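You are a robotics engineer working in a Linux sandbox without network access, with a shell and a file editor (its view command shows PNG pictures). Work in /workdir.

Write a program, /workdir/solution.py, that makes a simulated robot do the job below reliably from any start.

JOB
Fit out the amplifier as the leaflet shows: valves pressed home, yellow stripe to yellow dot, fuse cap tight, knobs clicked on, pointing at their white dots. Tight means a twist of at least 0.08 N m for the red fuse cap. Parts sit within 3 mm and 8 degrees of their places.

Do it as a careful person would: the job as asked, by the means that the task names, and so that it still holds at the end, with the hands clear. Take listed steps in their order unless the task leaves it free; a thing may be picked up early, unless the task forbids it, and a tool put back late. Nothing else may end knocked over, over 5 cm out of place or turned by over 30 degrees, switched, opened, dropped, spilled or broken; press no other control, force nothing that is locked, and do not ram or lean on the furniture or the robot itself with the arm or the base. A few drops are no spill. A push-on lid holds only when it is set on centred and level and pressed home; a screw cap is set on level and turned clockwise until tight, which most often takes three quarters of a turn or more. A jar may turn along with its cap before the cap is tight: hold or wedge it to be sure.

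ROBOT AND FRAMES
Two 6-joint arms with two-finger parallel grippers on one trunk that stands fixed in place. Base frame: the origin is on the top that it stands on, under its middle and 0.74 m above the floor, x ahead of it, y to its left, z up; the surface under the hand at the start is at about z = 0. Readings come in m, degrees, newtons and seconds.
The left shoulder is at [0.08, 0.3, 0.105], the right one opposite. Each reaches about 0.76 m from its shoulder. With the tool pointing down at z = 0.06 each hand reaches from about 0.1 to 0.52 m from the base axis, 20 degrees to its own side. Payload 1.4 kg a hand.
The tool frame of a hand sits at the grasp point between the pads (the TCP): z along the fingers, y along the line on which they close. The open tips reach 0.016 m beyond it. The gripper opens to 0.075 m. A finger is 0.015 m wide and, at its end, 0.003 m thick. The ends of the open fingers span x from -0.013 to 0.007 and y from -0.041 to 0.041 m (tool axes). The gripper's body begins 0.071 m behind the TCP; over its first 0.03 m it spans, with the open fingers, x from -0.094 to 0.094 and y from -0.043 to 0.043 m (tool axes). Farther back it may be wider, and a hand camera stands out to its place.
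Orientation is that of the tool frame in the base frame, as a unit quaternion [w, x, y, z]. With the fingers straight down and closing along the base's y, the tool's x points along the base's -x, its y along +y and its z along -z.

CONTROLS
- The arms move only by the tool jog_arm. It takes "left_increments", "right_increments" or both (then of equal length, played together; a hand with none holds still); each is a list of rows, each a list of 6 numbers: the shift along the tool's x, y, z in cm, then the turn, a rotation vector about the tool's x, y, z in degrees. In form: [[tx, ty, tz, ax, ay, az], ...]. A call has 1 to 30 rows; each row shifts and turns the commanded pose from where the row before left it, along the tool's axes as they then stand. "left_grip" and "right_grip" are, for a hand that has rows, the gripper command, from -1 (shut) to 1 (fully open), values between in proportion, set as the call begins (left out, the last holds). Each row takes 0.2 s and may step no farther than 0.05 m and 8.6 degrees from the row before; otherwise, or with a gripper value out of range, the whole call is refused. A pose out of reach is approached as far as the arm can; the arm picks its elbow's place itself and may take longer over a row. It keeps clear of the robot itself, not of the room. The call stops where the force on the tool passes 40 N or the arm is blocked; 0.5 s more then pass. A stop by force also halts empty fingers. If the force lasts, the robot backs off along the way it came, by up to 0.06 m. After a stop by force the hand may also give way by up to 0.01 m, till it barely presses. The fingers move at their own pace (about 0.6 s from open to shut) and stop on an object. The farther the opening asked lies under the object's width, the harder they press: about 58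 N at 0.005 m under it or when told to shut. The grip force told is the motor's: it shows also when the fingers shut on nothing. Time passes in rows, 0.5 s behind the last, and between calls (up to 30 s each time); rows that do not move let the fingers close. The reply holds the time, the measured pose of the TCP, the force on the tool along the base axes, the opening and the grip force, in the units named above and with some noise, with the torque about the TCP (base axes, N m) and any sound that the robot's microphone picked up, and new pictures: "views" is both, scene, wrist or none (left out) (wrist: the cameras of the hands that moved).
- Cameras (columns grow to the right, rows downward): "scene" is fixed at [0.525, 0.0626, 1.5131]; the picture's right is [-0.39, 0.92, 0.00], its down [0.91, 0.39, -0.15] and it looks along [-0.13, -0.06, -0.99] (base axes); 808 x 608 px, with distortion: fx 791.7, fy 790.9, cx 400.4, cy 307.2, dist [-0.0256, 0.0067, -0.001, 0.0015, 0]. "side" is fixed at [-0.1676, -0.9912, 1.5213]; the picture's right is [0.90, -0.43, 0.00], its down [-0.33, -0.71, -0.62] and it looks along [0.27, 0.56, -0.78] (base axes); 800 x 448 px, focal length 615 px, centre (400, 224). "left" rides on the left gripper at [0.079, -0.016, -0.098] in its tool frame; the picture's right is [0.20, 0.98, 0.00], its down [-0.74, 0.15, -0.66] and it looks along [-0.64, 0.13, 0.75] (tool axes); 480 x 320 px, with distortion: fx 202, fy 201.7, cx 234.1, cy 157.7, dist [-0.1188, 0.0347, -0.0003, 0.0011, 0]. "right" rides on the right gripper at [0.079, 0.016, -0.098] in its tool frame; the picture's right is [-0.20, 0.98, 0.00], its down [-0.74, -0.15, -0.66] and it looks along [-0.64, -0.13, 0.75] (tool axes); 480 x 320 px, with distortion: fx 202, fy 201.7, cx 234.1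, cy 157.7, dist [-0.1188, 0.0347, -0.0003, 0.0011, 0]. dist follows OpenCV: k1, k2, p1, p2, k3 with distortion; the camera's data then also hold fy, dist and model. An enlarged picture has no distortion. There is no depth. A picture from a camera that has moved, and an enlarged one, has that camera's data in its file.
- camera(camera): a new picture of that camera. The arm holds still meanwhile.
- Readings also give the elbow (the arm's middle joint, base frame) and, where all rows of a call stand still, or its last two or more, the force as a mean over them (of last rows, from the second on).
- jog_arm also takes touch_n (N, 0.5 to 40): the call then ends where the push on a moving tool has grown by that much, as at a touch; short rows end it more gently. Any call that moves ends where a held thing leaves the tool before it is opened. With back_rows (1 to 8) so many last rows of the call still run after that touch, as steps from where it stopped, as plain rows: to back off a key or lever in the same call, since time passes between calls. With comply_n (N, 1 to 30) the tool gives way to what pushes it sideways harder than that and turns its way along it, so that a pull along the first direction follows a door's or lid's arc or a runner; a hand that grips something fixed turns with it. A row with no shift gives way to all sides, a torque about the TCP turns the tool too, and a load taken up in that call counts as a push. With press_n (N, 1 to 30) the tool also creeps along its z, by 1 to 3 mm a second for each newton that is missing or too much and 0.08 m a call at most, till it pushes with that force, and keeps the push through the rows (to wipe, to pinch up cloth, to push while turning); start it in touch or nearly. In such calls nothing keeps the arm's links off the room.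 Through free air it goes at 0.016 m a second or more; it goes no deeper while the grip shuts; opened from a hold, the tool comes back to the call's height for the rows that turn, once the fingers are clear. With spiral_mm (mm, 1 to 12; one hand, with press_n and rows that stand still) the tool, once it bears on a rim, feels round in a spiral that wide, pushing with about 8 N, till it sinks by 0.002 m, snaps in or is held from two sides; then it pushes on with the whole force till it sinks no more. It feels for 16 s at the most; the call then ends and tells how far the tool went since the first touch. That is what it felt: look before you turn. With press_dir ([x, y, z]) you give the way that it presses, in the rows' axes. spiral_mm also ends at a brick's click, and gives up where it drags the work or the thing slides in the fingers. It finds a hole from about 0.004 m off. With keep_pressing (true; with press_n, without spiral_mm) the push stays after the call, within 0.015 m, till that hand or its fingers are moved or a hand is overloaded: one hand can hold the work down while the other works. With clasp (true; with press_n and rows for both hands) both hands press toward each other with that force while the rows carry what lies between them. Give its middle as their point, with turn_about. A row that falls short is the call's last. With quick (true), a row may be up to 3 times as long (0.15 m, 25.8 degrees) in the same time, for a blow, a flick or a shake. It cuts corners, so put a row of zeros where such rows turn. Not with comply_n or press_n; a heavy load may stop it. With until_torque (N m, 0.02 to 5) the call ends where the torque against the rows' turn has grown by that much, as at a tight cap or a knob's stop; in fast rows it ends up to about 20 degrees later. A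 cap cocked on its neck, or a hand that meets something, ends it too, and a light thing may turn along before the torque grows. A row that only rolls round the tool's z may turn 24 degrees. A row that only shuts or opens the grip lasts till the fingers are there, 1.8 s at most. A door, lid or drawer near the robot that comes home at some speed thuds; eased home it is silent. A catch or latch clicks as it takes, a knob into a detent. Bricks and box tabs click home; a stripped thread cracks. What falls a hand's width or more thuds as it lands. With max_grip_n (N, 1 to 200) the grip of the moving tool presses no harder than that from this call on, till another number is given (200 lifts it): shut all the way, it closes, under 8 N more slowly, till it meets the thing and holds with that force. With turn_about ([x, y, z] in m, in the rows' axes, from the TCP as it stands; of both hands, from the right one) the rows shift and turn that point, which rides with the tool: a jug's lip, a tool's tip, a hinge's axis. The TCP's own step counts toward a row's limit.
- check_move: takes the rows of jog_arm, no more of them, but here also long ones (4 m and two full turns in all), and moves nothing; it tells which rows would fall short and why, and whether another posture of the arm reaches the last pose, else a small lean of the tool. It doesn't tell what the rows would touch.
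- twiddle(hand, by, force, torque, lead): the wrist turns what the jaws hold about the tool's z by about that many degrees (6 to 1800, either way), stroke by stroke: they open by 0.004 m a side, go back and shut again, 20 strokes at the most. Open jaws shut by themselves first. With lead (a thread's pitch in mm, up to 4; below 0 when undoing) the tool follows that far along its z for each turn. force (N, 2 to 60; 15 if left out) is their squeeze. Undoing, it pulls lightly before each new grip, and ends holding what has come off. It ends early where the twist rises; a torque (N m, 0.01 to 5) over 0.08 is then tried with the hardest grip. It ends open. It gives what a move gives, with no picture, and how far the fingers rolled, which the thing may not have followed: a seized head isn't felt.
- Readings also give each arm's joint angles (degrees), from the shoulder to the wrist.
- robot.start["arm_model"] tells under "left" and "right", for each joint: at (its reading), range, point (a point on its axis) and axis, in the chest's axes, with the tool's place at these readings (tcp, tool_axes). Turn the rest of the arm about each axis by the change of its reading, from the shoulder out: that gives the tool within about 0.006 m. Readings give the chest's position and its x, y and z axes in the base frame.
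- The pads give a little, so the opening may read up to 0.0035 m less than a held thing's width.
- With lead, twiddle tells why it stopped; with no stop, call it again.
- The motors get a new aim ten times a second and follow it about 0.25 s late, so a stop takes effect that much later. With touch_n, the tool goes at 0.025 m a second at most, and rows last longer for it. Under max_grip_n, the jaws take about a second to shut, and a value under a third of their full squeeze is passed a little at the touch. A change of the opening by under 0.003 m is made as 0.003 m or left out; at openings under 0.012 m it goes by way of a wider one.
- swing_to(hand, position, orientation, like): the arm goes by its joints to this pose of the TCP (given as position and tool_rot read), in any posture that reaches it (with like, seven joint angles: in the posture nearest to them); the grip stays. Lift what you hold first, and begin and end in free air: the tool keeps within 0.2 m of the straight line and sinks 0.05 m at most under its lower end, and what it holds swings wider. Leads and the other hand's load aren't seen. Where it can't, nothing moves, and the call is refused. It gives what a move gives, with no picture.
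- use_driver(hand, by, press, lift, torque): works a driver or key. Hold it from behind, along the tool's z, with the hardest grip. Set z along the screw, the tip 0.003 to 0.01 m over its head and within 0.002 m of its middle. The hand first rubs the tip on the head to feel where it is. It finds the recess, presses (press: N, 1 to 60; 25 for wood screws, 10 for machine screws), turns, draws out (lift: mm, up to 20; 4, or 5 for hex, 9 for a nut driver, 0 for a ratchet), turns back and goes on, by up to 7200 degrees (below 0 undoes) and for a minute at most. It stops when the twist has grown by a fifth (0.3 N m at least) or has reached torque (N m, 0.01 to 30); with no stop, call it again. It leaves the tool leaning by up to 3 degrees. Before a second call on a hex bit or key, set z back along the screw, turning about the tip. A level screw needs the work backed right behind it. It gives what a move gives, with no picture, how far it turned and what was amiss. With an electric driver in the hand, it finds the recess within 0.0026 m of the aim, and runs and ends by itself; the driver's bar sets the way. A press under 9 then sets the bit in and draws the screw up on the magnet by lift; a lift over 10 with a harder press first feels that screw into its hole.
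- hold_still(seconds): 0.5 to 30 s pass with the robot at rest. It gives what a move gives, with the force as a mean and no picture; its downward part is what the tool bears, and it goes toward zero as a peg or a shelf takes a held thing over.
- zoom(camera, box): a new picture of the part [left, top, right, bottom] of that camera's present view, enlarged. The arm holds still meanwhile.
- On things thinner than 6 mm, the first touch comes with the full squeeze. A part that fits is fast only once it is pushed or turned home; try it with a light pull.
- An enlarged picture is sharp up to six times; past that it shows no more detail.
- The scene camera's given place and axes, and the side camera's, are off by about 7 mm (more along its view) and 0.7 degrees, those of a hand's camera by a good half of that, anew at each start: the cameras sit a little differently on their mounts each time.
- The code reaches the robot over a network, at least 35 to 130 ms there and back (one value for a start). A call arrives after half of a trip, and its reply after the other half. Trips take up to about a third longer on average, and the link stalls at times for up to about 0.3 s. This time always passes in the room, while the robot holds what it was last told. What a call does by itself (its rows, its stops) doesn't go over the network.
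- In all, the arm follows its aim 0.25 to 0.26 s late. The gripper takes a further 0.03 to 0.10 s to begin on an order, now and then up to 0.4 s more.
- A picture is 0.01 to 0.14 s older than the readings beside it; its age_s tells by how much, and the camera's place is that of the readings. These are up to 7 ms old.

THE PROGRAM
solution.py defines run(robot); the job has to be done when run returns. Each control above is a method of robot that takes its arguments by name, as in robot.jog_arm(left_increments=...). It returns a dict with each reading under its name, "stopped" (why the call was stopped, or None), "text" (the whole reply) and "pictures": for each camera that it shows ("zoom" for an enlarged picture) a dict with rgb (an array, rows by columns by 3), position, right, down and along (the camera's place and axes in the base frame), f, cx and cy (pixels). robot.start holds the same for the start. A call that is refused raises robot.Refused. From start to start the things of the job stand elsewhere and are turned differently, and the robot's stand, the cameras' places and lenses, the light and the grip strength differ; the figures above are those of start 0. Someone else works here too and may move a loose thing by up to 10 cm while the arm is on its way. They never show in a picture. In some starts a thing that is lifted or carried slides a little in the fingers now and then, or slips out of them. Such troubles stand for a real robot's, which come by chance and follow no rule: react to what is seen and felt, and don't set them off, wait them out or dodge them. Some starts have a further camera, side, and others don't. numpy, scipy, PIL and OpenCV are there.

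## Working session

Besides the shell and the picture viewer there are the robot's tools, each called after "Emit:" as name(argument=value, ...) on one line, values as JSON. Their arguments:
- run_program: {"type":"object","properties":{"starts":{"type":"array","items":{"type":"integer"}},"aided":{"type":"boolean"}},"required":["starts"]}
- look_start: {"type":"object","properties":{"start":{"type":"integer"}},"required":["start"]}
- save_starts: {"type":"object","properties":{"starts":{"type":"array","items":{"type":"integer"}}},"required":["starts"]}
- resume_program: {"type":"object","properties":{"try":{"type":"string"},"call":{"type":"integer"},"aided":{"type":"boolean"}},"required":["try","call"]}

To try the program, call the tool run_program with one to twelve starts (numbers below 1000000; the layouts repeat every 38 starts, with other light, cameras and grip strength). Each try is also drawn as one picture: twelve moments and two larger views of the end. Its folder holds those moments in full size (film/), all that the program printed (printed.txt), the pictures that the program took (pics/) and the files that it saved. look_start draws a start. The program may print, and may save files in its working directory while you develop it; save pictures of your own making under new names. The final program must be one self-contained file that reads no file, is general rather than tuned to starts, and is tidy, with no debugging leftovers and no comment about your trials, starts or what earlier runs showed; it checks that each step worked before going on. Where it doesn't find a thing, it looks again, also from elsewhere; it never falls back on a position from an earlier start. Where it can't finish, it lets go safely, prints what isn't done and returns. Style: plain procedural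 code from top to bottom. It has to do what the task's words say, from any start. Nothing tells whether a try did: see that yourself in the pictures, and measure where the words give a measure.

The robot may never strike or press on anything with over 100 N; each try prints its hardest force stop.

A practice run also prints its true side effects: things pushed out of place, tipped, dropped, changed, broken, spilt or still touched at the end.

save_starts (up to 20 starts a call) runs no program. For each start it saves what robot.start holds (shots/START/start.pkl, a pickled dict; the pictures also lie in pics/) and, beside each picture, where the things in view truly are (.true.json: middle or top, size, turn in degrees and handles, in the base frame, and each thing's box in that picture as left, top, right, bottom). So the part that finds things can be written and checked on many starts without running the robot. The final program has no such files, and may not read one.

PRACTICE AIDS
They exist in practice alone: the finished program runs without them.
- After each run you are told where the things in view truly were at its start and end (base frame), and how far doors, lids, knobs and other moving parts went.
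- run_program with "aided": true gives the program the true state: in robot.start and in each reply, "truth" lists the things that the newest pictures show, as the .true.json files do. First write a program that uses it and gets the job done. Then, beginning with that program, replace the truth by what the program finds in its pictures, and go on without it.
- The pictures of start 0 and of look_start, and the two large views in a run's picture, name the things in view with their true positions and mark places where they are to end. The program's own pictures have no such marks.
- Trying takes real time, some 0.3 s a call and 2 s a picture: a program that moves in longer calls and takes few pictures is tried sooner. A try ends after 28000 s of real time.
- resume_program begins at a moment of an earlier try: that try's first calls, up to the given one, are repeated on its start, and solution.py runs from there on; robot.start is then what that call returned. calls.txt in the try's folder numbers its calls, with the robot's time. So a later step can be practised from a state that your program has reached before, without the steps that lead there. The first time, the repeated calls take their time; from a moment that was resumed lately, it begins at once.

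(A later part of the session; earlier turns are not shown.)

```bash
cd /workdir; cat src/b_world.py src/f_finding.py
```

```text
# ---------------------------------------------------------------- shapes

# The chassis frame has x along the long side and y toward the transformers.
PLATE, SOCKET_TOP, HOLDER_TOP, SHAFT_TOP = 52 * MM, 66 * MM, 74 * MM, 68 * MM
SOCKETS = np.array([[x, y, SOCKET_TOP / MM] for x, y in
                    ((-124, 6), (-66, 6), (-8, 6), (50, 6), (118, 6), (-124, -58), (-60, -58))]) * MM
HOLDER = np.array([-4 * MM, -58 * MM, HOLDER_TOP])
SHAFTS = np.array([[x, -58, SHAFT_TOP / MM] for x in (44, 85, 126)]) * MM
YELLOW_DOTS = SOCKETS - [0, 13.5 * MM, 0]
WHITE_DOTS = np.array([[x, -39 * MM, PLATE] for x in SHAFTS[:, 0]])
LEAD, THREAD = 1.5 * MM, 4.5 * MM  # how far the fuse cap goes down in one turn, and in all
KEY_PLAY = 13 * DEG  # how far a valve can turn either way in its socket
BLOCK_TOP = 18 * MM
HOLES = {"large block": lattice((-33, 33), (-70, 0, 70), [18]) * MM, "small block": np.array([[-27, 0, 18]]) * MM}
FUSE_HOLE = np.array([33, 0, 18]) * MM
CELL, CLUTTER_TOP = 2 * MM, 26 * MM


def box(x, y, z, rounding=0.0):
    """A solid from its spans in mm; `rounding` rounds its upright edges."""
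    spans = np.array([x, y, z]) * MM
    return spans.mean(1), (spans[:, 1] - spans[:, 0]) / 2, rounding * MM


def rod(radius, bottom, top, x=0.0, y=0.0):
    return box((x - radius, x + radius), (y - radius, y + radius), (bottom, top), radius)


SOLIDS = {
    "tall": [rod(16, 0, 22), rod(14.5, 22, 91), rod(10, -13, 0)],
    "short": [rod(16, 0, 22), rod(14, 22, 58), rod(10, -13, 0)],
    "fat": [rod(16, 0, 102), rod(19.5, 32, 80), rod(22, 44, 70), rod(10, -13, 0)],
    "can": [rod(19.5, 0, 79)],
    "fuse": [rod(3, 0, 32)],
    "cap": [rod(13, 0, 26)],
    "knob": [rod(12, 0, 18)],
    "large block": [box((-60, 60), (-100, 100), (0, 18))],
    "small block": [box((-56, 56), (-28, 28), (0, 18))],
    "chassis": ([box((-164, 164), (-112, 112), (0, PLATE / MM + 2)), rod(8, 0, HOLDER_TOP / MM, *HOLDER[:2] / MM)]
                + [box(x, (50, 105), (0, 104), 5) for x in ((-144, -72), (-56, 16), (54, 143))]
                + [rod(17, 0, z, x, y) for x, y, z in SOCKETS / MM]
                + [rod(3, 0, z, x, y) for x, y, z in SHAFTS / MM]),
    "leaflet": [box((-220, 220), (-10, 305), (-120, 8))],
    "clutter": [box((0, 760), (0, 1600), (0, CLUTTER_TOP / MM))],
    "mast": [rod(58, 0, 80), rod(42, 0, 900)],
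    "pedestal": [rod(36, -105, 35), box((-37, 37), (-100, 100), (-105, -101))],
    "base": [box((-36, 36), (-100, 100), (-105, -38), 30)],  # the robot keeps its hand clear of this
    "upper arm": [box((-32, 32), (-42, 42), (-32, 300), 15)],
    "forearm": [box((-35, 40), (-40, 40), (-35, 90), 10), box((0, 215), (-34, 34), (25, 92), 10)],
    "hand": [box((-150, 110), (-70, 70), (-280, 20), 30)],
}
CORNERS = {kind: np.concatenate([centre + half * lattice((-1, 1), (-1, 1), (-1, 1)) for centre, half, _ in solids])
           for kind, solids in SOLIDS.items()}


def thing(kind, pose, **more):
    """A thing on the table: `checked` from close by, `home` once it is fitted.

    Its stripe or pointer lies toward +x; that `mark` is unseen (so guessed), rough or exact.
    """
    return SimpleNamespace(kind=kind, pose=pose, checked=False, mark="unseen", home=False, drags=0, **more)


def stand_in(item, **changes):
    """A copy of a thing to try changes on."""
    return SimpleNamespace(**{"stands_for": item, **vars(item), **changes})


def solid_distance(solids, points):
    """Signed distance of points from a set of solids."""
    nearest = np.inf
    for centre, half, rounding in solids:
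        x, y, z = (np.abs(points[..., k] - centre[k]) - half[k] for k in range(3))
        x, y = x + rounding, y + rounding
        flat = np.hypot(np.maximum(x, 0), np.maximum(y, 0)) + np.minimum(np.maximum(x, y), 0) - rounding
        solid = np.hypot(np.maximum(flat, 0), np.maximum(z, 0)) + np.minimum(np.maximum(flat, z), 0)
        nearest = np.minimum(nearest, solid)
    return nearest


def clutter_distance(item, points):
    """Distance of points from the things that are no part of the job, as mapped on the table."""
    cells = np.clip(np.rint(points[:, :2] / CELL).astype(int), 0, np.array(item.map.shape) - 1)
    flat, z = item.map[cells[:, 0], cells[:, 1]], points[:, 2] - CLUTTER_TOP
    return np.hypot(np.maximum(flat, 0), np.maximum(z, 0)) + np.minimum(np.maximum(flat, z), 0)


def corners(item):
    return carry(item.pose, CORNERS[item.kind])


def gap(points, radii, things, table=0.0, enough=0.05):
    """Least gap between each set of balls (n, m, 3) and the things or the table, if not enough."""
    flat, size = points.reshape(-1, 3), np.broadcast_to(radii, points.shape[:-1]).ravel()
    low, high = np.ascontiguousarray(flat.T) - size - enough, np.ascontiguousarray(flat.T) + size + enough
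    least, most, nearest = low.min(1, initial=9), high.max(1, initial=-9), flat[:, 2] - table
    for item in things:
        hull = corners(item)
        start, end = hull.min(0), hull.max(0)
        if (start < most).all() and (end > least).all():
            near = np.flatnonzero((low[2] < end[2]) & (low[0] < end[0]) & (high[0] > start[0])
                                  & (low[1] < end[1]) & (high[1] > start[1]))
            local = carry(inverse(item.pose), flat[near])
            found = clutter_distance(item, local) if item.kind == "clutter" else solid_distance(SOLIDS[item.kind], local)
            nearest[near] = np.minimum(nearest[near], found)
    return (nearest - size).reshape(points.shape[:-1]).min(-1, initial=enough)


def finger_back(z):
    """The x of a finger's slanting edge at this z, both in mm in the tool frame."""
    return np.interp(z, (-52, -36, -10, 16), (-93, -55, -30, -6))


def finger_balls(opening):
    """Rows of x, y, z and radius that outline the fingers in the tool frame."""
    rows = []
    for z in (16.5, 11, 5, -2, -10, -18, -26, -35, -44, -53):
        radius = np.interp(z, (-43, -25, -10, 16), (10, 6, 3, 1.5))
        front, back = 6.5 - radius, finger_back(z) + radius
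        for x in np.linspace(front, back, int((front - back) / (4 + 1.2 * radius)) + 2):
            rows += [(x, side * (opening / MM / 2 + radius), z, radius) for side in (-1, 1)]
    return np.array(rows) * MM


def body_balls(hand):
    """Balls that outline the rest of the gripper and its camera."""
    rows = [(x, y, -72, 14) for x in (-82, -57, -32, -6) for y in (-32, -11, 11, 32)]
    rows += [(-44, 0, z, 32) for z in (-105, -135, -165)] + [(-80, 0, -96, 18)]
    rows += [(x, -SIDE[hand] * x / 5, -117 + x / 10, 8) for x in (0, 15, 30, 45, 60)]
    return np.array(rows + [(87, -18 * SIDE[hand], -108, 21)]) * MM


def part_balls(kind):
    """Balls that outline a round part in its own frame."""
    rows = []
    for centre, half, radius in SOLIDS[kind]:
        rim = min(radius, 5 * MM)
        for z in np.linspace(rim - half[2], half[2] - rim, int(half[2] / (8 * MM)) + 2) + centre[2]:
            rows += [(*(radius - rim) * np.array([np.cos(a), np.sin(a)]), z, rim) for a in np.arange(8) * np.pi / 4]
    return np.array(rows)


ARM_BALLS = {1: [(0, 0, 150, 42), (0, 0, 205, 45), (0, 0, 264, 55)],
             2: [(0, 0, 50, 52), (50, 0, 60, 42), (95, 0, 60, 38), (140, 0, 60, 38), (185, 0, 60, 40), (245, 0, 60, 48)],
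             3: [(37, 0, 0, 38), (74, 0, 0, 36), (74, 0, 42, 36), (74, 0, 80, 38)]}


def arm_things(hand, joints):
    frames = true_frames(hand, joints)
    return [thing("upper arm", frames[1]), thing("forearm", frames[2]), thing("hand", frames[6])]


def fixed_things():
    """The robot's mast and the pedestals of its arms."""
    origin = np.mean([arm.errors[2, :3] for arm in S.arm.values()], 0) * [1, 1, 0]
    return [thing("mast", shift(origin))] + [thing("pedestal", shift(origin + shoulder(hand))) for hand in SIDE]


def own_gap(hand, joints, balls):
    """Room between what rides on the tool and the rest of its arm, both as they are and as the robot reckons them."""
    balls, true, read = np.vstack([balls, body_balls(hand)]), true_frames(hand, joints), link_frames(hand, joints)
    upper, fore, read_upper, base = (
        (solid_distance(SOLIDS[kind], carry(inverse(frame) @ tools, balls[:, :3])) - balls[:, 3]).min(-1)
        for kind, frame, tools in (("upper arm", true[1], true[6]), ("forearm", true[2], true[6]),
                                   ("upper arm", read[1], read[6]), ("base", shift(shoulder(hand)), read[6])))
    ahead = (inverse(read[0]) @ read[4])[..., 0, 3] - 0.06  # near the first joint's axis the posture may flip
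    room = np.min([upper - 2 * MM, read_upper - 12 * MM, base - 12 * MM, ahead / 2], 0)
    return np.where(fore > 8 * MM, room, -1.0)


def clearance(hand, joints, balls, things, enough=0.05):
    """Least gap between an arm and the things or the robot itself, at each row of joint readings.

    `balls` is what rides on the tool besides the gripper's body: fingers and load.
    """
    if len(joints) > 500:
        return in_batches(lambda some: clearance(hand, some, balls, things, enough), joints, 500)
    frames = true_frames(hand, joints)
    groups = [(6, np.vstack([balls, body_balls(hand)]))] + [(k, np.array(rows) * MM) for k, rows in ARM_BALLS.items()]
    points = np.concatenate([carry(frames[k], rows[:, :3]) for k, rows in groups], -2)
    radii = np.concatenate([rows[:, 3] for _, rows in groups])
    return np.minimum(own_gap(hand, joints, balls), gap(points, radii, things + fixed_things(), 0.0, enough))


# ---------------------------------------------------------------- finding things

# Ranges of log brightness, log red over green and log green over blue, against the table's grey.
COLOURS = {
    "dull": ((-9, 0.1), (-0.25, 0.42), (-0.25, 0.42)),
    "red": ((-9, 9), (0.75, 9), (-0.3, 0.5)),
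    "brown": ((-1.8, -0.2), (0.37, 0.85), (0.2, 0.85)),
    "wood": ((-1.3, 0.4), (0.12, 0.5), (0.2, 0.7)),
    "cream": ((-0.2, 9), (0.0, 0.2), (0.05, 0.24)),
    "plain": ((-9, 9), (-0.2, 0.16), (-0.2, 0.14)),
}
# Coloured stretches of each part in mm: from and to which height, radius, and by which radius the colour has ended.
PATCHES = {
    "tall": [("black", 2, 19.5, 15.7, 21), ("glassy", 26, 86, 14, 23)],
    "short": [("red", 2, 19.5, 15.7, 21), ("glassy", 26, 54, 13, 22)],
    "fat": [("brown", 2, 19.5, 15.7, 21), ("glassy", 26, 96, 15, 30)],
    "can": [("spot", 79, 79, 4.5, 12)],
    "knob": [("cream", 3, 16, 12, 18)],
    "cap": [("red", 3, 23, 12.5, 19)],
}
STOCK = {"large block": 1, "small block": 1, "tall": 4, "fat": 1, "short": 2, "can": 2, "fuse": 1, "cap": 1, "knob": 3}
WORK_AREA = lattice(np.arange(0, 0.72, 0.003), np.arange(-0.78, 0.78, 0.003), [0])
TILES = lattice(np.arange(0.1, 0.75, 0.2), np.arange(-0.6, 0.65, 0.2), [0])
LEANS = {"tall": (92, 25), "short": (97, 30), "fat": (98, 83, 25)}
BORES = {"knob": (-0.3, 3.5, 8), "cap": (-0.3, 7, 10.5), "can": (79.3, 6.5, 12)}  # a hole's height and radius; its face's


def table_grey(view, logs):
    """The table's colour in a picture of log colours: the commonest among the near greys."""
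    table = sample(view, WORK_AREA[::23], logs)
    table = table[np.isfinite(table[:, 0])]
    table = table if len(table) > 30 else logs[::6, ::6].reshape(-1, 3)
    table = table[np.ptp(table, axis=1) <= max(0.4, np.percentile(np.ptp(table, axis=1), 10))]
    grey = np.median(table[table.mean(1) >= np.percentile(table.mean(1), 30)], 0)
    for width in (0.1, 0.06, 0.04):
        off = table - grey
        grey += np.average(off, 0, np.exp(-(np.ptp(off, axis=1) / width) ** 2 - (off.mean(1) / 0.3) ** 2) + 1e-12)
    return grey


def colour_maps(view):
    """How much each pixel of a view has each colour, from 0 to 255."""
    logs = np.log(cv2.GaussianBlur(np.float32(view.rgb), (0, 0), 0.6) + 12)
    red, green, blue = cv2.split(logs - table_grey(view, logs))
    light = (red + green + blue) / 3
    maps = dict.fromkeys(COLOURS, 1.0)
    for colour, ranges in COLOURS.items():
        for tint, (low, high), soft in zip((light, red - green, green - blue), ranges, (0.3, 0.06, 0.05)):
            maps[colour] *= np.clip(np.minimum(tint - low, high - tint) / soft + 0.5, 0, 1)
    width = max(3 * MM * view.f / view.pose[2, 3] * -view.pose[2, 2], 1.2)
    grain = cv2.GaussianBlur(np.abs(light - cv2.GaussianBlur(light, (0, 0), width)), (0, 0), width)
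    raised = cv2.morphologyEx(light, cv2.MORPH_TOPHAT, np.ones((int(6 * width) * 2 + 1,) * 2))
    dull, plain = maps.pop("dull"), maps.pop("plain")
    maps.update(glassy=np.clip(grain / 0.1 - 0.2, 0, 1) * dull, black=np.clip(-light / 0.9 - 0.25, 0, 1) * dull,
                spot=np.clip((cv2.GaussianBlur(light, (0, 0), 3 * width) - light) / 0.15 - 0.3, 0, 1),
                table=plain * ((raised < 0.2) | (light < 0.1)))
    maps = {colour: np.uint8(255 * image) for colour, image in maps.items()}
    for base in ("black", "brown", "red"):  # closed over the stripe and over highlights
        maps[base] = cv2.morphologyEx(maps[base], cv2.MORPH_CLOSE, np.ones((int(width) * 2 + 3,) * 2))
    return maps


def coloured(view, colour, points):
    """How much a view has a colour at these points, from 0 to 1; NaN outside the picture."""
    view.colours = view.colours or colour_maps(view)
    return sample(view, points, view.colours[colour]) / 255


def share(view, colour, points):
    """The share of each set of points (..., m, 3) that falls on a colour."""
    return np.nan_to_num(coloured(view, colour, points)).mean(-1)


def rings(radius, heights, count=12):
    angles, z = lattice(np.arange(count) * 2 * np.pi / count, heights).T
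    return np.c_[radius * np.cos(angles), radius * np.sin(angles), z] * MM


def probes(kind, pose):
    """For each colour of a thing, points in its frame that show it and points round about that do not."""
    if kind in HOLES:
        half, along = SOLIDS[kind][0][1], (-0.8, -0.4, 0, 0.4, 0.8)
        edge = np.vstack([lattice(along, (-1, 1), [0]), lattice((-1, 1), along, [0])])
        return [("wood", edge * (half - 5 * MM) + BLOCK_TOP * UP, edge * (half + 8 * MM) + BLOCK_TOP * UP)]
    found = []
    for colour, bottom, top, radius, beyond in PATCHES[kind]:
        level = rings(1, [0]) / MM @ pose[:3, :3]
        outside = (level * beyond + np.outer((top + bottom) / 2 + (top - bottom) * 0.3 * level[:, 2], UP)) * MM
        inside = rings(0.7 * radius, np.linspace(bottom + 1, top - 1, 3 + int((top - bottom) / 20)), 6)
        found.append((colour, inside, outside[np.abs(level[:, 2]) < 0.8]))
    return found


def contrast(view, kind, poses):
    """How well the colours of a thing stand out at each of some poses that lean alike, up to 1."""
    scores = [share(view, colour, carry(poses, inside)) * (1 - 0.8 * share(view, colour, carry(poses, outside)))
              for colour, inside, outside in probes(kind, poses[0])]
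    return np.prod(scores, 0) ** (1 / len(scores))


def resting(kind, tilt):
    """The pose of a thing that rests at a tilt on the plane z = 0, its middle over the origin."""
    if not tilt:
        return np.eye(4)
    pose = turn(1, tilt) @ shift(-HEIGHT[kind] / 2 * UP)
< truncated lines 292-326 >
...[(depth < 8 * MM) & ((depth > -9 * MM) | (not steep))]  # a steep valve leans on something
    while len(poses) and len(kept) < (4 if block else 4 + STOCK[kind] * (10 if tilt > 1 else 3)):
        kept.append(from_vector(to_vector(poses[0])))
        ends = carry(inverse(poses[0]) @ poses, np.outer([0, HEIGHT[kind]], UP))
        poses = poses[length((ends - ends[0]) * [1, 1, 0.7]).max(1) > (0.02 if block else 0.014)]
    return kept


def oblongs(view, kind, spot):
    """Merits and poses round a spot at which a picture's edges suggest a part that lies on its side."""
    radius, half = SOLIDS[kind][0][2], HEIGHT[kind] / 2
    step, angles, merits = np.sqrt(radius * MM) / 2.5, np.arange(0, 180, 9) * DEG, []
    places, cells = plane_points(shift(spot), 0.1 + half, step), plane_points(np.eye(4), 1.3 * half, step)[..., :2]
    places[..., 2] = ground(places.reshape(-1, 3)).reshape(places.shape[:2]) + radius
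    slope = np.stack(np.gradient(ndimage.gaussian_filter(np.log(sample(view, places).mean(-1) + 25), 0.8)), -1)
    for axes in turn(2, angles)[:, :2, :2]:
        strength = np.nan_to_num(np.abs(slope @ axes))
        strength = np.maximum(strength - 0.7 * strength[..., ::-1], 0)
        strength = np.float32(strength / (strength + 0.04))
        edges = [(0, (end * half, 0), (1.5 * step, 0.8 * radius)) for end in (-1, 1)]
        edges += [(1, centre, (0.3 * half, step)) for centre in lattice((-0.7 * half, 0.7 * half), (-radius, radius))]
        strips = [(way, (np.abs(cells @ axes - centre) < size).all(-1)) for way, centre, size in edges]
        merits.append(np.prod([cv2.filter2D(strength[..., way], -1, strip / strip.sum()) + 0.1 for way, strip in strips], 0))
    merits = np.array(merits) ** (1 / 6)
    k, i, j = np.nonzero((merits == ndimage.maximum_filter(merits, (5, 7, 7), mode="wrap")) & (merits > 0.4))
    poses = shift(places[i, j] - radius * UP) @ turn(2, angles[k]) @ resting(kind, np.pi / 2)
    return [(merit, pose) for merit, pose, place in zip(merits[k, i, j], poses, places[i, j])
            if np.abs(place - spot)[:2].max() < 0.102 and overlap(kind, pose, solid_things() + fixed_things()) < 2 * MM]


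def solid_things(*spared):
    spared = [getattr(item, "stands_for", item) for item in spared]
    return [item for item in S.things if item.kind != "clutter" and not any(item is other for other in spared)]


def tipped(pose):
    return abs(pose[2, 2]) < np.cos(10 * DEG)


def refit(item, views, spread, height=0.0):
    """Fit a resting thing to pictures; returns how well its edges and its colour agree with them.

    It keeps its height and lean unless a doubt of the `height` is given.
    """
    axis, lies = item.pose[:3, 2], tipped(item.pose)
    frame = shift(middle(item)) @ turn(2, np.arctan2(axis[1], axis[0]))
    swivel = spread / 0.1 if item.kind in HOLES else 2 * spread / HEIGHT[item.kind] * lies
    tipping = (1.5 * DEG if item.home else 0.75 * swivel * (height > 0)) * (item.kind in VALVES)
    doubt = np.maximum([spread * (1 + lies), spread, height, tipping * (lean(item.pose) < 1), tipping, swivel], 1e-6)
    item.pose, edges = fit_outline(item, views, frame, doubt, solid_things(item))
    return edges * np.clip(0.6 + 0.7 * colour_match(item, views), 0, 1)


def settle(item, views, spread, height=0.0):
    """Refit a thing from several starts round about and keep the best."""
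    offsets = np.vstack([np.zeros(3), rings(3 * spread / MM, [0], 6)])
    trials = [stand_in(item, pose=shift(offset) @ item.pose) for offset in offsets]
    scores = [refit(trial, views, spread, height) for trial in trials]
    item.pose = trials[np.argmax(scores)].pose
    return refit(item, views, 1.5 * MM, height)


def slack(item):
    """The doubt of a loose thing's height: none if it stands, some if it lies and may lean on something."""
    return 1.2 * MM * tipped(item.pose)


def colour_match(item, views):
    """The share of a thing's visible face that has its main colour."""
    if item.kind == "fuse" or (item.kind == "can" and lean(item.pose) > 1):
        return 1.0
    colour, points, _ = probes(item.kind, item.pose)[0]
    inward = points
    if item.kind not in HOLES:
        _, bottom, top, radius, _ = PATCHES[item.kind][0]
        points, inward = (rings(radius + extra, np.linspace(bottom, top, 5), 24) for extra in (0.5, -0.8))
    points, inward = carry(item.pose, points), carry(item.pose, inward)
    values = np.concatenate([coloured(view, colour, inward)
                             [facing(view, points, item) & in_sight(view, points, solid_things(item))] for view in views])
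    return np.nansum(values) / (np.isfinite(values).sum() + 2)


def overlap(kind, poses, things):
    """How deep a thing at one or more poses reaches into any of these things."""
    heights = np.linspace(0.2, 0.8, 5) * HEIGHT[kind]
    radii = np.minimum(0.8 * SOLIDS[kind][0][2], 0.8 * np.minimum(heights, heights[::-1]))
    return -gap(carry(poses, np.outer(heights, UP)), radii, things, -1.0, 0.01)


def enlarged(views, spot):
    """An enlarged view round a spot: one of these, or a new one, which is added."""
    for view in views[1:]:
        if length(view.spot - spot) < MM:
            return view
    views.append(look(views[0].camera, around(spot, 0.17 if views[0].camera == "scene" else 0.12)))
    views[-1].spot = spot
    return views[-1]


def closer(views, item):
    """An enlarged view that shows a thing well, if the first of these views shows it at all."""
    points = around(corners(item), 8 * MM)
    for view in views[1:]:
        if (np.abs(project(view, points) / view.size - 0.5) < 0.5).all():
            return view
    return enlarged(views, np.round(middle(item), 1)) if in_sight(views[0], points).any() else views[0]


def fallen(views, kind):
    """Poses in which a part other than a valve may lie on its side."""
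    if kind in ("knob", "cap"):
        return [pose @ turn(2, angle) @ resting(kind, np.pi / 2)
                for pose in guesses(views[0], kind, 0, WORK_AREA) for angle in np.arange(0, 180, 30) * DEG]
    near = length(TILES - views[0].pose[:3, 3]) < (2 if views[0].camera == "scene" else 0.5)
    found = [entry for spot in TILES[near] if in_sight(views[0], spot + rings(70, [0])).mean() > 0.3
             for entry in oblongs(enlarged(views, spot), kind, spot)]
    poses = [pose for _, pose in sorted(found, key=lambda entry: -entry[0])[:20]]
    return poses + [reversed_pose(kind, pose) for pose in poses if kind == "can"]


def candidates(views, kind, odd):
    """Things of a kind that may be in these views; if asked also in `odd` poses, as after a fall."""
    if kind == "fuse":
        poses = [item.pose @ shift(FUSE_HOLE - 14 * MM * UP) for item in S.things if item.kind == "small block"]
    else:
        poses = [pose for tilt in LEANS.get(kind, [0]) if odd or not 0 < tilt < 60
                 for pose in guesses(views[0], kind, tilt * DEG, WORK_AREA[::2 if kind in HOLES else 1])]
    if kind == "small block":
        poses += [pose @ turn(2, np.pi) for pose in poses]
    if kind == "tall":  # dark all over, so that its ends are easily mistaken
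        poses += [pose @ shift(0.078 * UP) @ turn(0, np.pi) for pose in poses if lean(pose) > 60 * DEG]
    if odd and kind in S.strayed and kind not in VALVES:
        poses += fallen(views, kind)
    return [thing(kind, pose) for pose in poses]


def holes():
    return [item.pose @ shift(hole) for item in S.things if item.kind in HOLES for hole in HOLES[item.kind]]


def best_valve(pose, views, spread):
    """The kind of valve that best explains the pictures at a pose, and its score."""
    trials = [thing(kind, pose) for kind in VALVES]
    scores = [refit(trial, views, spread) + 0.08 * (missing(trial.kind) > 0) for trial in trials]
    return trials[np.argmax(scores)], max(scores)


def find_in_holes(views):
    """Add the valves that cover holes of the blocks."""
    found = []
    for hole in holes():
        rim, view = carry(hole, rings(13, [0.5], 24)), closer(views, thing("short", hole))
        if share(view, "wood", rim) < 0.6:
            found.append(best_valve(hole, [view], 1.5 * MM))
    for item, score in sorted(found, key=lambda entry: -entry[1]):
        rim = carry(item.pose, rings(13, [0.5], 24))
        if score > 0.25 and overlap(item.kind, item.pose, solid_things()) < 3 * MM and in_sight(views[0], rim, solid_things()).mean() > 0.3:
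            item.score = score  # dev
            S.things.append(item)


def missing(kind):
    return max(STOCK[kind] - sum(item.kind == kind for item in S.things), 0)


def alike(item, other, distance):
    """Whether two things are of one kind and lie much the same."""
    return (item.kind == other.kind and length(middle(other) - middle(item)) < distance
            and (item.kind in VALVES or abs(item.pose[:3, 2] @ other.pose[:3, 2]) > 0.9))


def find(views, kinds, needed, odd=False):
    """Add what these views show of the things that are missing."""
    found = []
    for kind in filter(missing, kinds):
        for item in candidates(views, kind, odd):
            view = closer(views, item)
            score = refit(item, [view], 3 * MM, slack(item))
            known = (any(best > score and alike(item, other, 4 * MM) for best, other in found)
                     or any(alike(item, other, 0.015) for other in S.ghosts))
            if score > 0.2 if kind in HOLES else score > 0.4 and not known:
                score = settle(item, [view], (1 if kind == "fuse" and tipped(item.pose) else 3) * MM, slack(item))
                found.append((score, item))
    for score, item in sorted(found, key=lambda entry: -entry[0]):
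        score -= 0.15 * (item.kind == "can" and not tipped(item.pose))  # any dark spot looks a little like one
        others = [other for other in solid_things() if item.kind != "fuse" or other.kind not in HOLES]
        if score > needed and missing(item.kind) and overlap(item.kind, item.pose, others) < 3 * MM:
            item.score = score  # dev
            S.things.append(item)


def reversed_pose(kind, pose):
    return pose @ shift(HEIGHT[kind] * UP) @ turn(0, np.pi)


def turn_right_way(item, views):
    """Turn a part end for end if its dark hole shows at the other end, or fails to show at its own."""
    height, inner, outer = BORES[item.kind]
    disc, signs = np.vstack([rings(inner * share, [height]) for share in (0.3, 0.6, 0.9)]), 0.0
    for view in views:
        for pose, sign in ((item.pose, 1), (reversed_pose(item.kind, item.pose), -1)):
            hole, face = carry(pose, disc), carry(pose, rings(outer, [height]))
            if (facing(view, hole, item) & in_sight(view, hole, solid_things(item))).mean() > 0.7:
                dark = (sample(view, hole).mean(1) < 0.75 * np.nanmedian(sample(view, face).mean(1))).mean()
                signs += sign * min(dark - 0.22, 0.22) * (pose[:3, 2] @ unit(view.pose[:3, 3] - hole[0])) ** 2
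    item.signs = signs  # dev
    if signs < 0:
        item.pose, item.mark = reversed_pose(item.kind, item.pose), "unseen"


def map_clutter(view):
    """Map what stands on the table besides the job's own things."""
    origin = shift([0, -0.8, 0])
    shape = np.rint(2 * SOLIDS["clutter"][0][1][:2] / CELL).astype(int)
    cells = carry(origin, lattice(np.arange(shape[0]), np.arange(shape[1]), [0]) * CELL)
    taken = np.all([coloured(view, "table", cells + z * UP) < 0.5 for z in (0.006, 0.018)], 0)
    known = solid_things() + fixed_things()
    for z in (0.002, 0.018):
        taken[taken] = in_batches(lambda some: (gap(toward_eye(view, some), 0.0, known, -1.0, 0.01) > 4 * MM)
                                  & in_sight(view, some), cells[taken] + z * UP)
    taken = ndimage.binary_closing(ndimage.binary_opening(taken.reshape(shape), np.ones((3, 3))), np.ones((19, 19)))
    distance = (ndimage.distance_transform_edt(~taken) - ndimage.distance_transform_edt(taken)) * CELL
    S.things = solid_things() + [thing("clutter", origin, map=distance)]


def stripe_profile(item, view, spins):
    """How yellow a valve's base is at each spin, and how squarely that side faces the camera."""
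    poses = item.pose @ turn(2, spins)
    points = carry(poses, lattice([16.4], [0], np.linspace(2, 19, 8)) * MM)
    rays = unit(view.pose[:3, 3] - points.mean(1))
    square, across = (poses[:, :3, 0] * rays).sum(1), unit(np.cross(rays, item.pose[:3, 2]))
    seen = in_sight(view, points.reshape(-1, 3), solid_things(item)).reshape(len(spins), -1) & (square > -0.05)[:, None]
    aside = (poses[:, :3, 0] * across).sum(1)[:, None, None]
    beyond = points + across[:, None] * (20 * np.sign(aside) - 16.4 * aside) * MM  # just past the base's edge
    red, green, blue = np.moveaxis(np.nan_to_num(sample(view, np.stack([points, beyond]))) + 10, -1, 0)
    beside = np.percentile(green[0][seen] if seen.any() else green[0], 25)
    yellow, behind = np.clip([np.log(green / beside) / 0.5, (red / blue - 1.1) / 0.2,
                              ((green - blue) / np.maximum(red - blue, 1) - 0.55) / 0.15], 0, 1).prod(0)
    yellow *= 1 - behind * (np.abs(aside[:, 0]) > 0.85)
    return (yellow * seen).sum(1) / np.maximum(seen.sum(1), 4), square


def pointer_profile(item, view, spins):
    """How plainly a dark line runs over a knob's top at each spin, and how squarely the top faces the camera."""
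    line = lattice(np.arange(-3, 3.1, 0.25), np.linspace(2.5, 10, 8), [18.2])[:, [1, 0, 2]] * MM
    points = carry(item.pose @ turn(2, spins), line)
    seen = in_sight(view, points.reshape(-1, 3), solid_things(item)).reshape(len(spins), -1, 8)[:, 8:-8]
    light = np.log(np.nan_to_num(sample(view, points)).mean(-1) + 15).reshape(len(spins), -1, 8)
    ridge = np.minimum(light[:, :-16], light[:, 16:]) - ndimage.uniform_filter1d(light, 7, axis=1)[:, 8:-8]
    square = item.pose[:3, 2] @ unit(view.pose[:3, 3] - middle(item)) - 0.25
    return (ridge * seen).mean(2).max(1), np.full(len(spins), square)


def measure_spin(item, view):
    """Turn a valve or knob about its axis so that its mark lies toward +x; False if the mark does not show."""
    spins = np.arange(0, 360, 1.5) * DEG
    profile, square = (pointer_profile if item.kind == "knob" else stripe_profile)(item, view, spins)
    profile = ndimage.gaussian_filter1d(profile, 1.5, mode="wrap")
    offsets = wrap(spins - spins[profile.argmax()])
    crest = np.maximum(profile - 0.5 * profile.max(), 1e-9) * (np.abs(offsets) < 25 * DEG)
    plain = np.average(square, weights=crest) > (0.28 if profile.max() > 0.9 else 0.35)
    item.profile = round(profile.max(), 2), round(np.average(square, weights=crest), 2), round(wrap(spins[profile.argmax()] + np.average(offsets, weights=crest)) / DEG)  # dev
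    shows = profile.max() > (0.5 if item.kind == "knob" else 0.68)
    if shows and (plain or item.mark == "unseen"):
        item.pose = item.pose @ turn(2, spins[profile.argmax()] + np.average(offsets, weights=crest))
        item.mark = "exact" if plain else "rough"
    return shows
```

```bash
cd /workdir; sed -n 104,146p src/f_finding.py; cat src/h_survey.py
```

```text
    """The pose of a thing that rests at a tilt on the plane z = 0, its middle over the origin."""
    if not tilt:
        return np.eye(4)
    pose = turn(1, tilt) @ shift(-HEIGHT[kind] / 2 * UP)
    profile = np.array([(radius, 0, z) for z0, r0, z1, r1, _ in SIDES[kind] for z, radius in ((z0, r0), (z1, r1))]
                       + [(radius, 0, z) for z, radius, _ in RIMS[kind]]) * MM
    return lifted(pose, -carry(pose, profile)[:, 2].min())


def ground(points):
    """Height of the table, a block or the chassis under each point."""
    heights = np.zeros(len(points))
    for item in S.things:
        if item.kind == "chassis" or item.kind in HOLES:
            over = (np.abs(carry(inverse(item.pose), points)[:, :2]) < SOLIDS[item.kind][0][1][:2]).all(1)
            heights[over] = PLATE if item is S.chassis else BLOCK_TOP
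    return heights


def guesses(view, kind, tilt, places):
    """Poses at a tilt at which a picture's colours suggest a thing, the best first."""
    rest, block, things = resting(kind, tilt), kind in HOLES, solid_things() + fixed_things()
    colour, inside, _ = probes(kind, rest)[0]
    key = carry(rest, inside.mean(0))
    steep = 0 < tilt < 60 * DEG
    spots = places + np.outer(0 if block or steep else ground(places), UP)
    probe = key[2] * UP + rings(22 if block else 3, [0], 5)
    spots = spots[in_batches(lambda some: share(view, colour, some[:, None] + probe), spots, 10000) > 0.4]
    spots = spots[in_sight(view, spots + key[2] * UP, things)]
    inner, outer = (spots[:, None] + key[2] * UP + rings(radius, [0]) for radius in ((22, 110) if block else (3, 30)))
    merit = share(view, colour, inner) * (1 - share(view, colour, outer)) ** 0.5
    spots = spots[np.argsort(-merit)[:min((merit > 0.3).sum(), 3000)]]
    angles = np.arange(0, 180, 4) if block else np.arange(0, 360, 9) if tilt else np.zeros(1)
    turned = turn(2, angles * DEG) @ shift(-key * [1, 1, 0]) @ rest
    poses = (np.float32(shift(spots)) @ np.float32(turned[:, None])).reshape(-1, 4, 4)
    scores = in_batches(lambda some: contrast(view, kind, some), poses) if len(poses) else np.zeros(0)
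    poses, kept = poses[np.argsort(-scores)[:min((scores > 0.25).sum(), 20000)]], []
    depth = overlap(kind, poses, things)
    poses = poses[(depth < 8 * MM) & ((depth > -9 * MM) | (not steep))]  # a steep valve leans on something
    while len(poses) and len(kept) < (4 if block else 4 + STOCK[kind] * (10 if tilt > 1 else 3)):
        kept.append(from_vector(to_vector(poses[0])))
        ends = carry(inverse(poses[0]) @ poses, np.outer([0, HEIGHT[kind]], UP))
        poses = poses[length((ends - ends[0]) * [1, 1, 0.7]).max(1) > (0.02 if block else 0.014)]


# ---------------------------------------------------------------- taking stock

PARTS = [kind for kind in STOCK if kind not in HOLES]
BELIEF = dict.fromkeys(PARTS, 0.36) | {"can": 0.45, "tall": 0.38}  # the least score of a part that is truly there


def close_look(hand, item):
    return look(hand, around(corners(item), 8 * MM))


def forget(item):
    S.things, S.last_seen = [other for other in S.things if other is not item], item.pose[:3, 3]
    S.strayed.add(item.kind)


def refute(item):
    """Forget a thing that was never there, and do not find it there again."""
    S.things = [other for other in S.things if other is not item]
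    S.ghosts.append(item)


def lookouts(target, distances, flattest):
    """A hand, the nearer if it can, and safe joint readings from which its camera sees a point."""
    for count, farther, enough in ((6000, 0.0, 20), (30000, 0.08, 20), (30000, 0.16, 1)):
        for hand in nearer_first(target):
            balls, things = load_balls(hand), S.things + arm_things(OTHER[hand], parked(OTHER[hand]))
            choices = viewpoints(hand, target, (distances[0], distances[1] + farther), flattest, count, 20 * DEG)
            choices = choices[lowest(hand, choices, balls) > HEADROOM][:300]
            choices = choices[clearance(hand, choices, balls, things) > 0.03]
            if len(choices) >= enough:
                park(OTHER[hand])
                return hand, choices
    return None, None


def inspect(item, height=0.0):
    """Look at a part from side after side till its kind, pose and mark are known; forget it if it is not there.

    Returns how well the pictures agree with it.  A doubt of its `height` may be given.
    """
    hand, choices = lookouts(middle(item), (0.2, 0.32), (65 if item.kind in VALVES else 45) * DEG)
    item.checked = True
    if not hand:
        return 0.0
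    band = carry(item.pose, rings(SOLIDS[item.kind][0][2] / MM + 2, [11 if item.kind in VALVES else 17], 24))
    rays = unit(hand_camera(hand, choices)[:, None, :3, 3] - band)
    steps = band[:, None] + rays[:, :, None] * np.geomspace(3 * MM, 0.12, 12)[:, None]
    shown = np.maximum((rays * unit(band - band.mean(0))).sum(-1), 0) ** 0.5
    shown *= gap(steps, 0.0, solid_things(item), 0.0, 0.0) > -MM
    seen, views, tipped = np.zeros(len(band)), [], lean(item.pose) > 10 * DEG
    while len(views) < 4:
        weights = np.r_[1 + 20 * (item.mark == "rough"), np.ones(len(band) - 1)]  # the stripe should be at the first
        best = (np.maximum(shown - seen, 0) @ weights - 0.7 * length(choices - S.arm[hand].aim)).argmax()
        seen = np.maximum(seen, shown[best])
        travel(hand, choices[best])
        views.append(look(hand, around(corners(item), 0.02)))
        kinds = VALVES if item.kind in VALVES and not tipped and not item.home else [item.kind]
        trials = [stand_in(item, kind=kind) for kind in kinds]
        scores = [refit(trial, views, 2 * MM, height + slack(item) * (len(views) > 1)) for trial in trials]
        item.kind, item.pose = kinds[np.argmax(scores)], trials[np.argmax(scores)].pose
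        score = max(scores) if max(scores) > 0.6 else settle(item, views, 2.5 * MM, height + slack(item))
        before = item.pose
        found = item.kind in MARKED and any([measure_spin(item, view) for view in views])
        steps = -round(heading(inverse(before) @ item.pose) / (15 * DEG))
        shown, seen = np.roll(shown, steps, 1), np.roll(seen, steps)
        to_see = shown[:, 0].max() > 0.6 > seen[0] if item.mark == "rough" else (shown - seen).max() > 0.5
        enough = len(views) > max(tipped, score < 0.5, 2 * (BELIEF[item.kind] - 0.05 < score < 0.48))
        if enough and (item.kind not in MARKED or item.mark == "exact" or not to_see or score < BELIEF[item.kind]):
            break
    if not found and (item.mark == "unseen" or seen[0] > 0.6):
        hidden = ndimage.gaussian_filter1d(seen, 3, mode="wrap").argmin()
        item.pose, item.mark = item.pose @ turn(2, hidden * 15 * DEG), "unseen"
    log('inspect', item.kind, len(views), [round(v, 2) for v in scores], round(score, 2), item.mark, getattr(item, 'profile', 0), versus(item, views[-1]))  # dev
    keep_views('insp', views if score < 0.45 or 0.2 < lean(item.pose) < 1.2 else [], item)  # dev
    if score < BELIEF[item.kind] and not item.home:
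        refute(item)
    return score


def scan(views):
    """Add the missing things that these views show."""
    first = not hasattr(S, 'scanned'); S.scanned = True  # dev
    find(views, HOLES, 0.4)
    find(views, PARTS, 0.5)
    if any(map(missing, VALVES)):
        find_in_holes(views)
    find(views, PARTS, 0.38, odd=True)
    keep_views('scan', views if first or views[0].camera != 'scene' else [])  # dev
    log('scan', views[0].camera, ' '.join('%s%d' % (item.kind[:2], 100 * getattr(item, 'score', 0)) for item in S.things if item.kind in PARTS and not item.checked), 'missing', [kind for kind in STOCK if missing(kind)])  # dev


def inspect_new():
    for item in sorted((item for item in S.things if item.kind in PARTS and not item.checked), key=lambda item: -item.pose[1, 3]):
        inspect(item)


def overview(swing=125):
    """Take stock with the scene camera, the arms out of the way, and look closely at what is new; returns the view."""
    for hand in SIDE:
        park(hand, swing)
    views = [look("scene")]
    for hand in filter(lambda hand: S.arm[hand].held, SIDE):
        S.arm[hand].held.pose = held_pose(hand)
    for item in solid_things(*(arm.held for arm in S.arm.values())):
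        if item.kind in STOCK and not item.home and in_sight(views[0], corners(item), solid_things(item)).mean() > 0.5:
            trial = stand_in(item)
            score = refit(trial, [closer(views, item)], 1.5 * MM)
            if score < 0.3 or length(middle(trial) - middle(item)) > 6 * MM:
                log('gone', item.kind, round(score, 2), length(middle(trial) - middle(item)) * 1000, versus(item))  # dev
                forget(item)
    scan(views)
    if swing == 125:
        map_clutter(views[0])
    inspect_new()
    return views[0]


def survey(kinds=tuple(STOCK)):
    """Take stock; while things of these kinds are missing, look again from elsewhere."""
    view = overview()
    if any(map(missing, kinds)):
        overview(50)
    spots = lattice(np.arange(0.08, 0.66, 0.18), np.arange(-0.6, 0.65, 0.2), [0.02])
    hidden = np.array([1 - in_sight(view, spot + rings(60, [0]), solid_things() + fixed_things()).mean() for spot in spots])
    for spot in [S.last_seen * [1, 1, 0.5], *spots[np.argsort(length(spots - S.last_seen) - 0.4 * hidden)]]:
        hand, choices = lookouts(spot, (0.3, 0.4), 45 * DEG) if any(map(missing, kinds)) else (None, None)
        if hand:
            travel(hand, choices[length(choices - S.arm[hand].aim).argmin()])
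            scan([look(hand)])
            inspect_new()
    S.ghosts = S.ghosts if not any(map(missing, kinds)) else []
    map_clutter(view)
```

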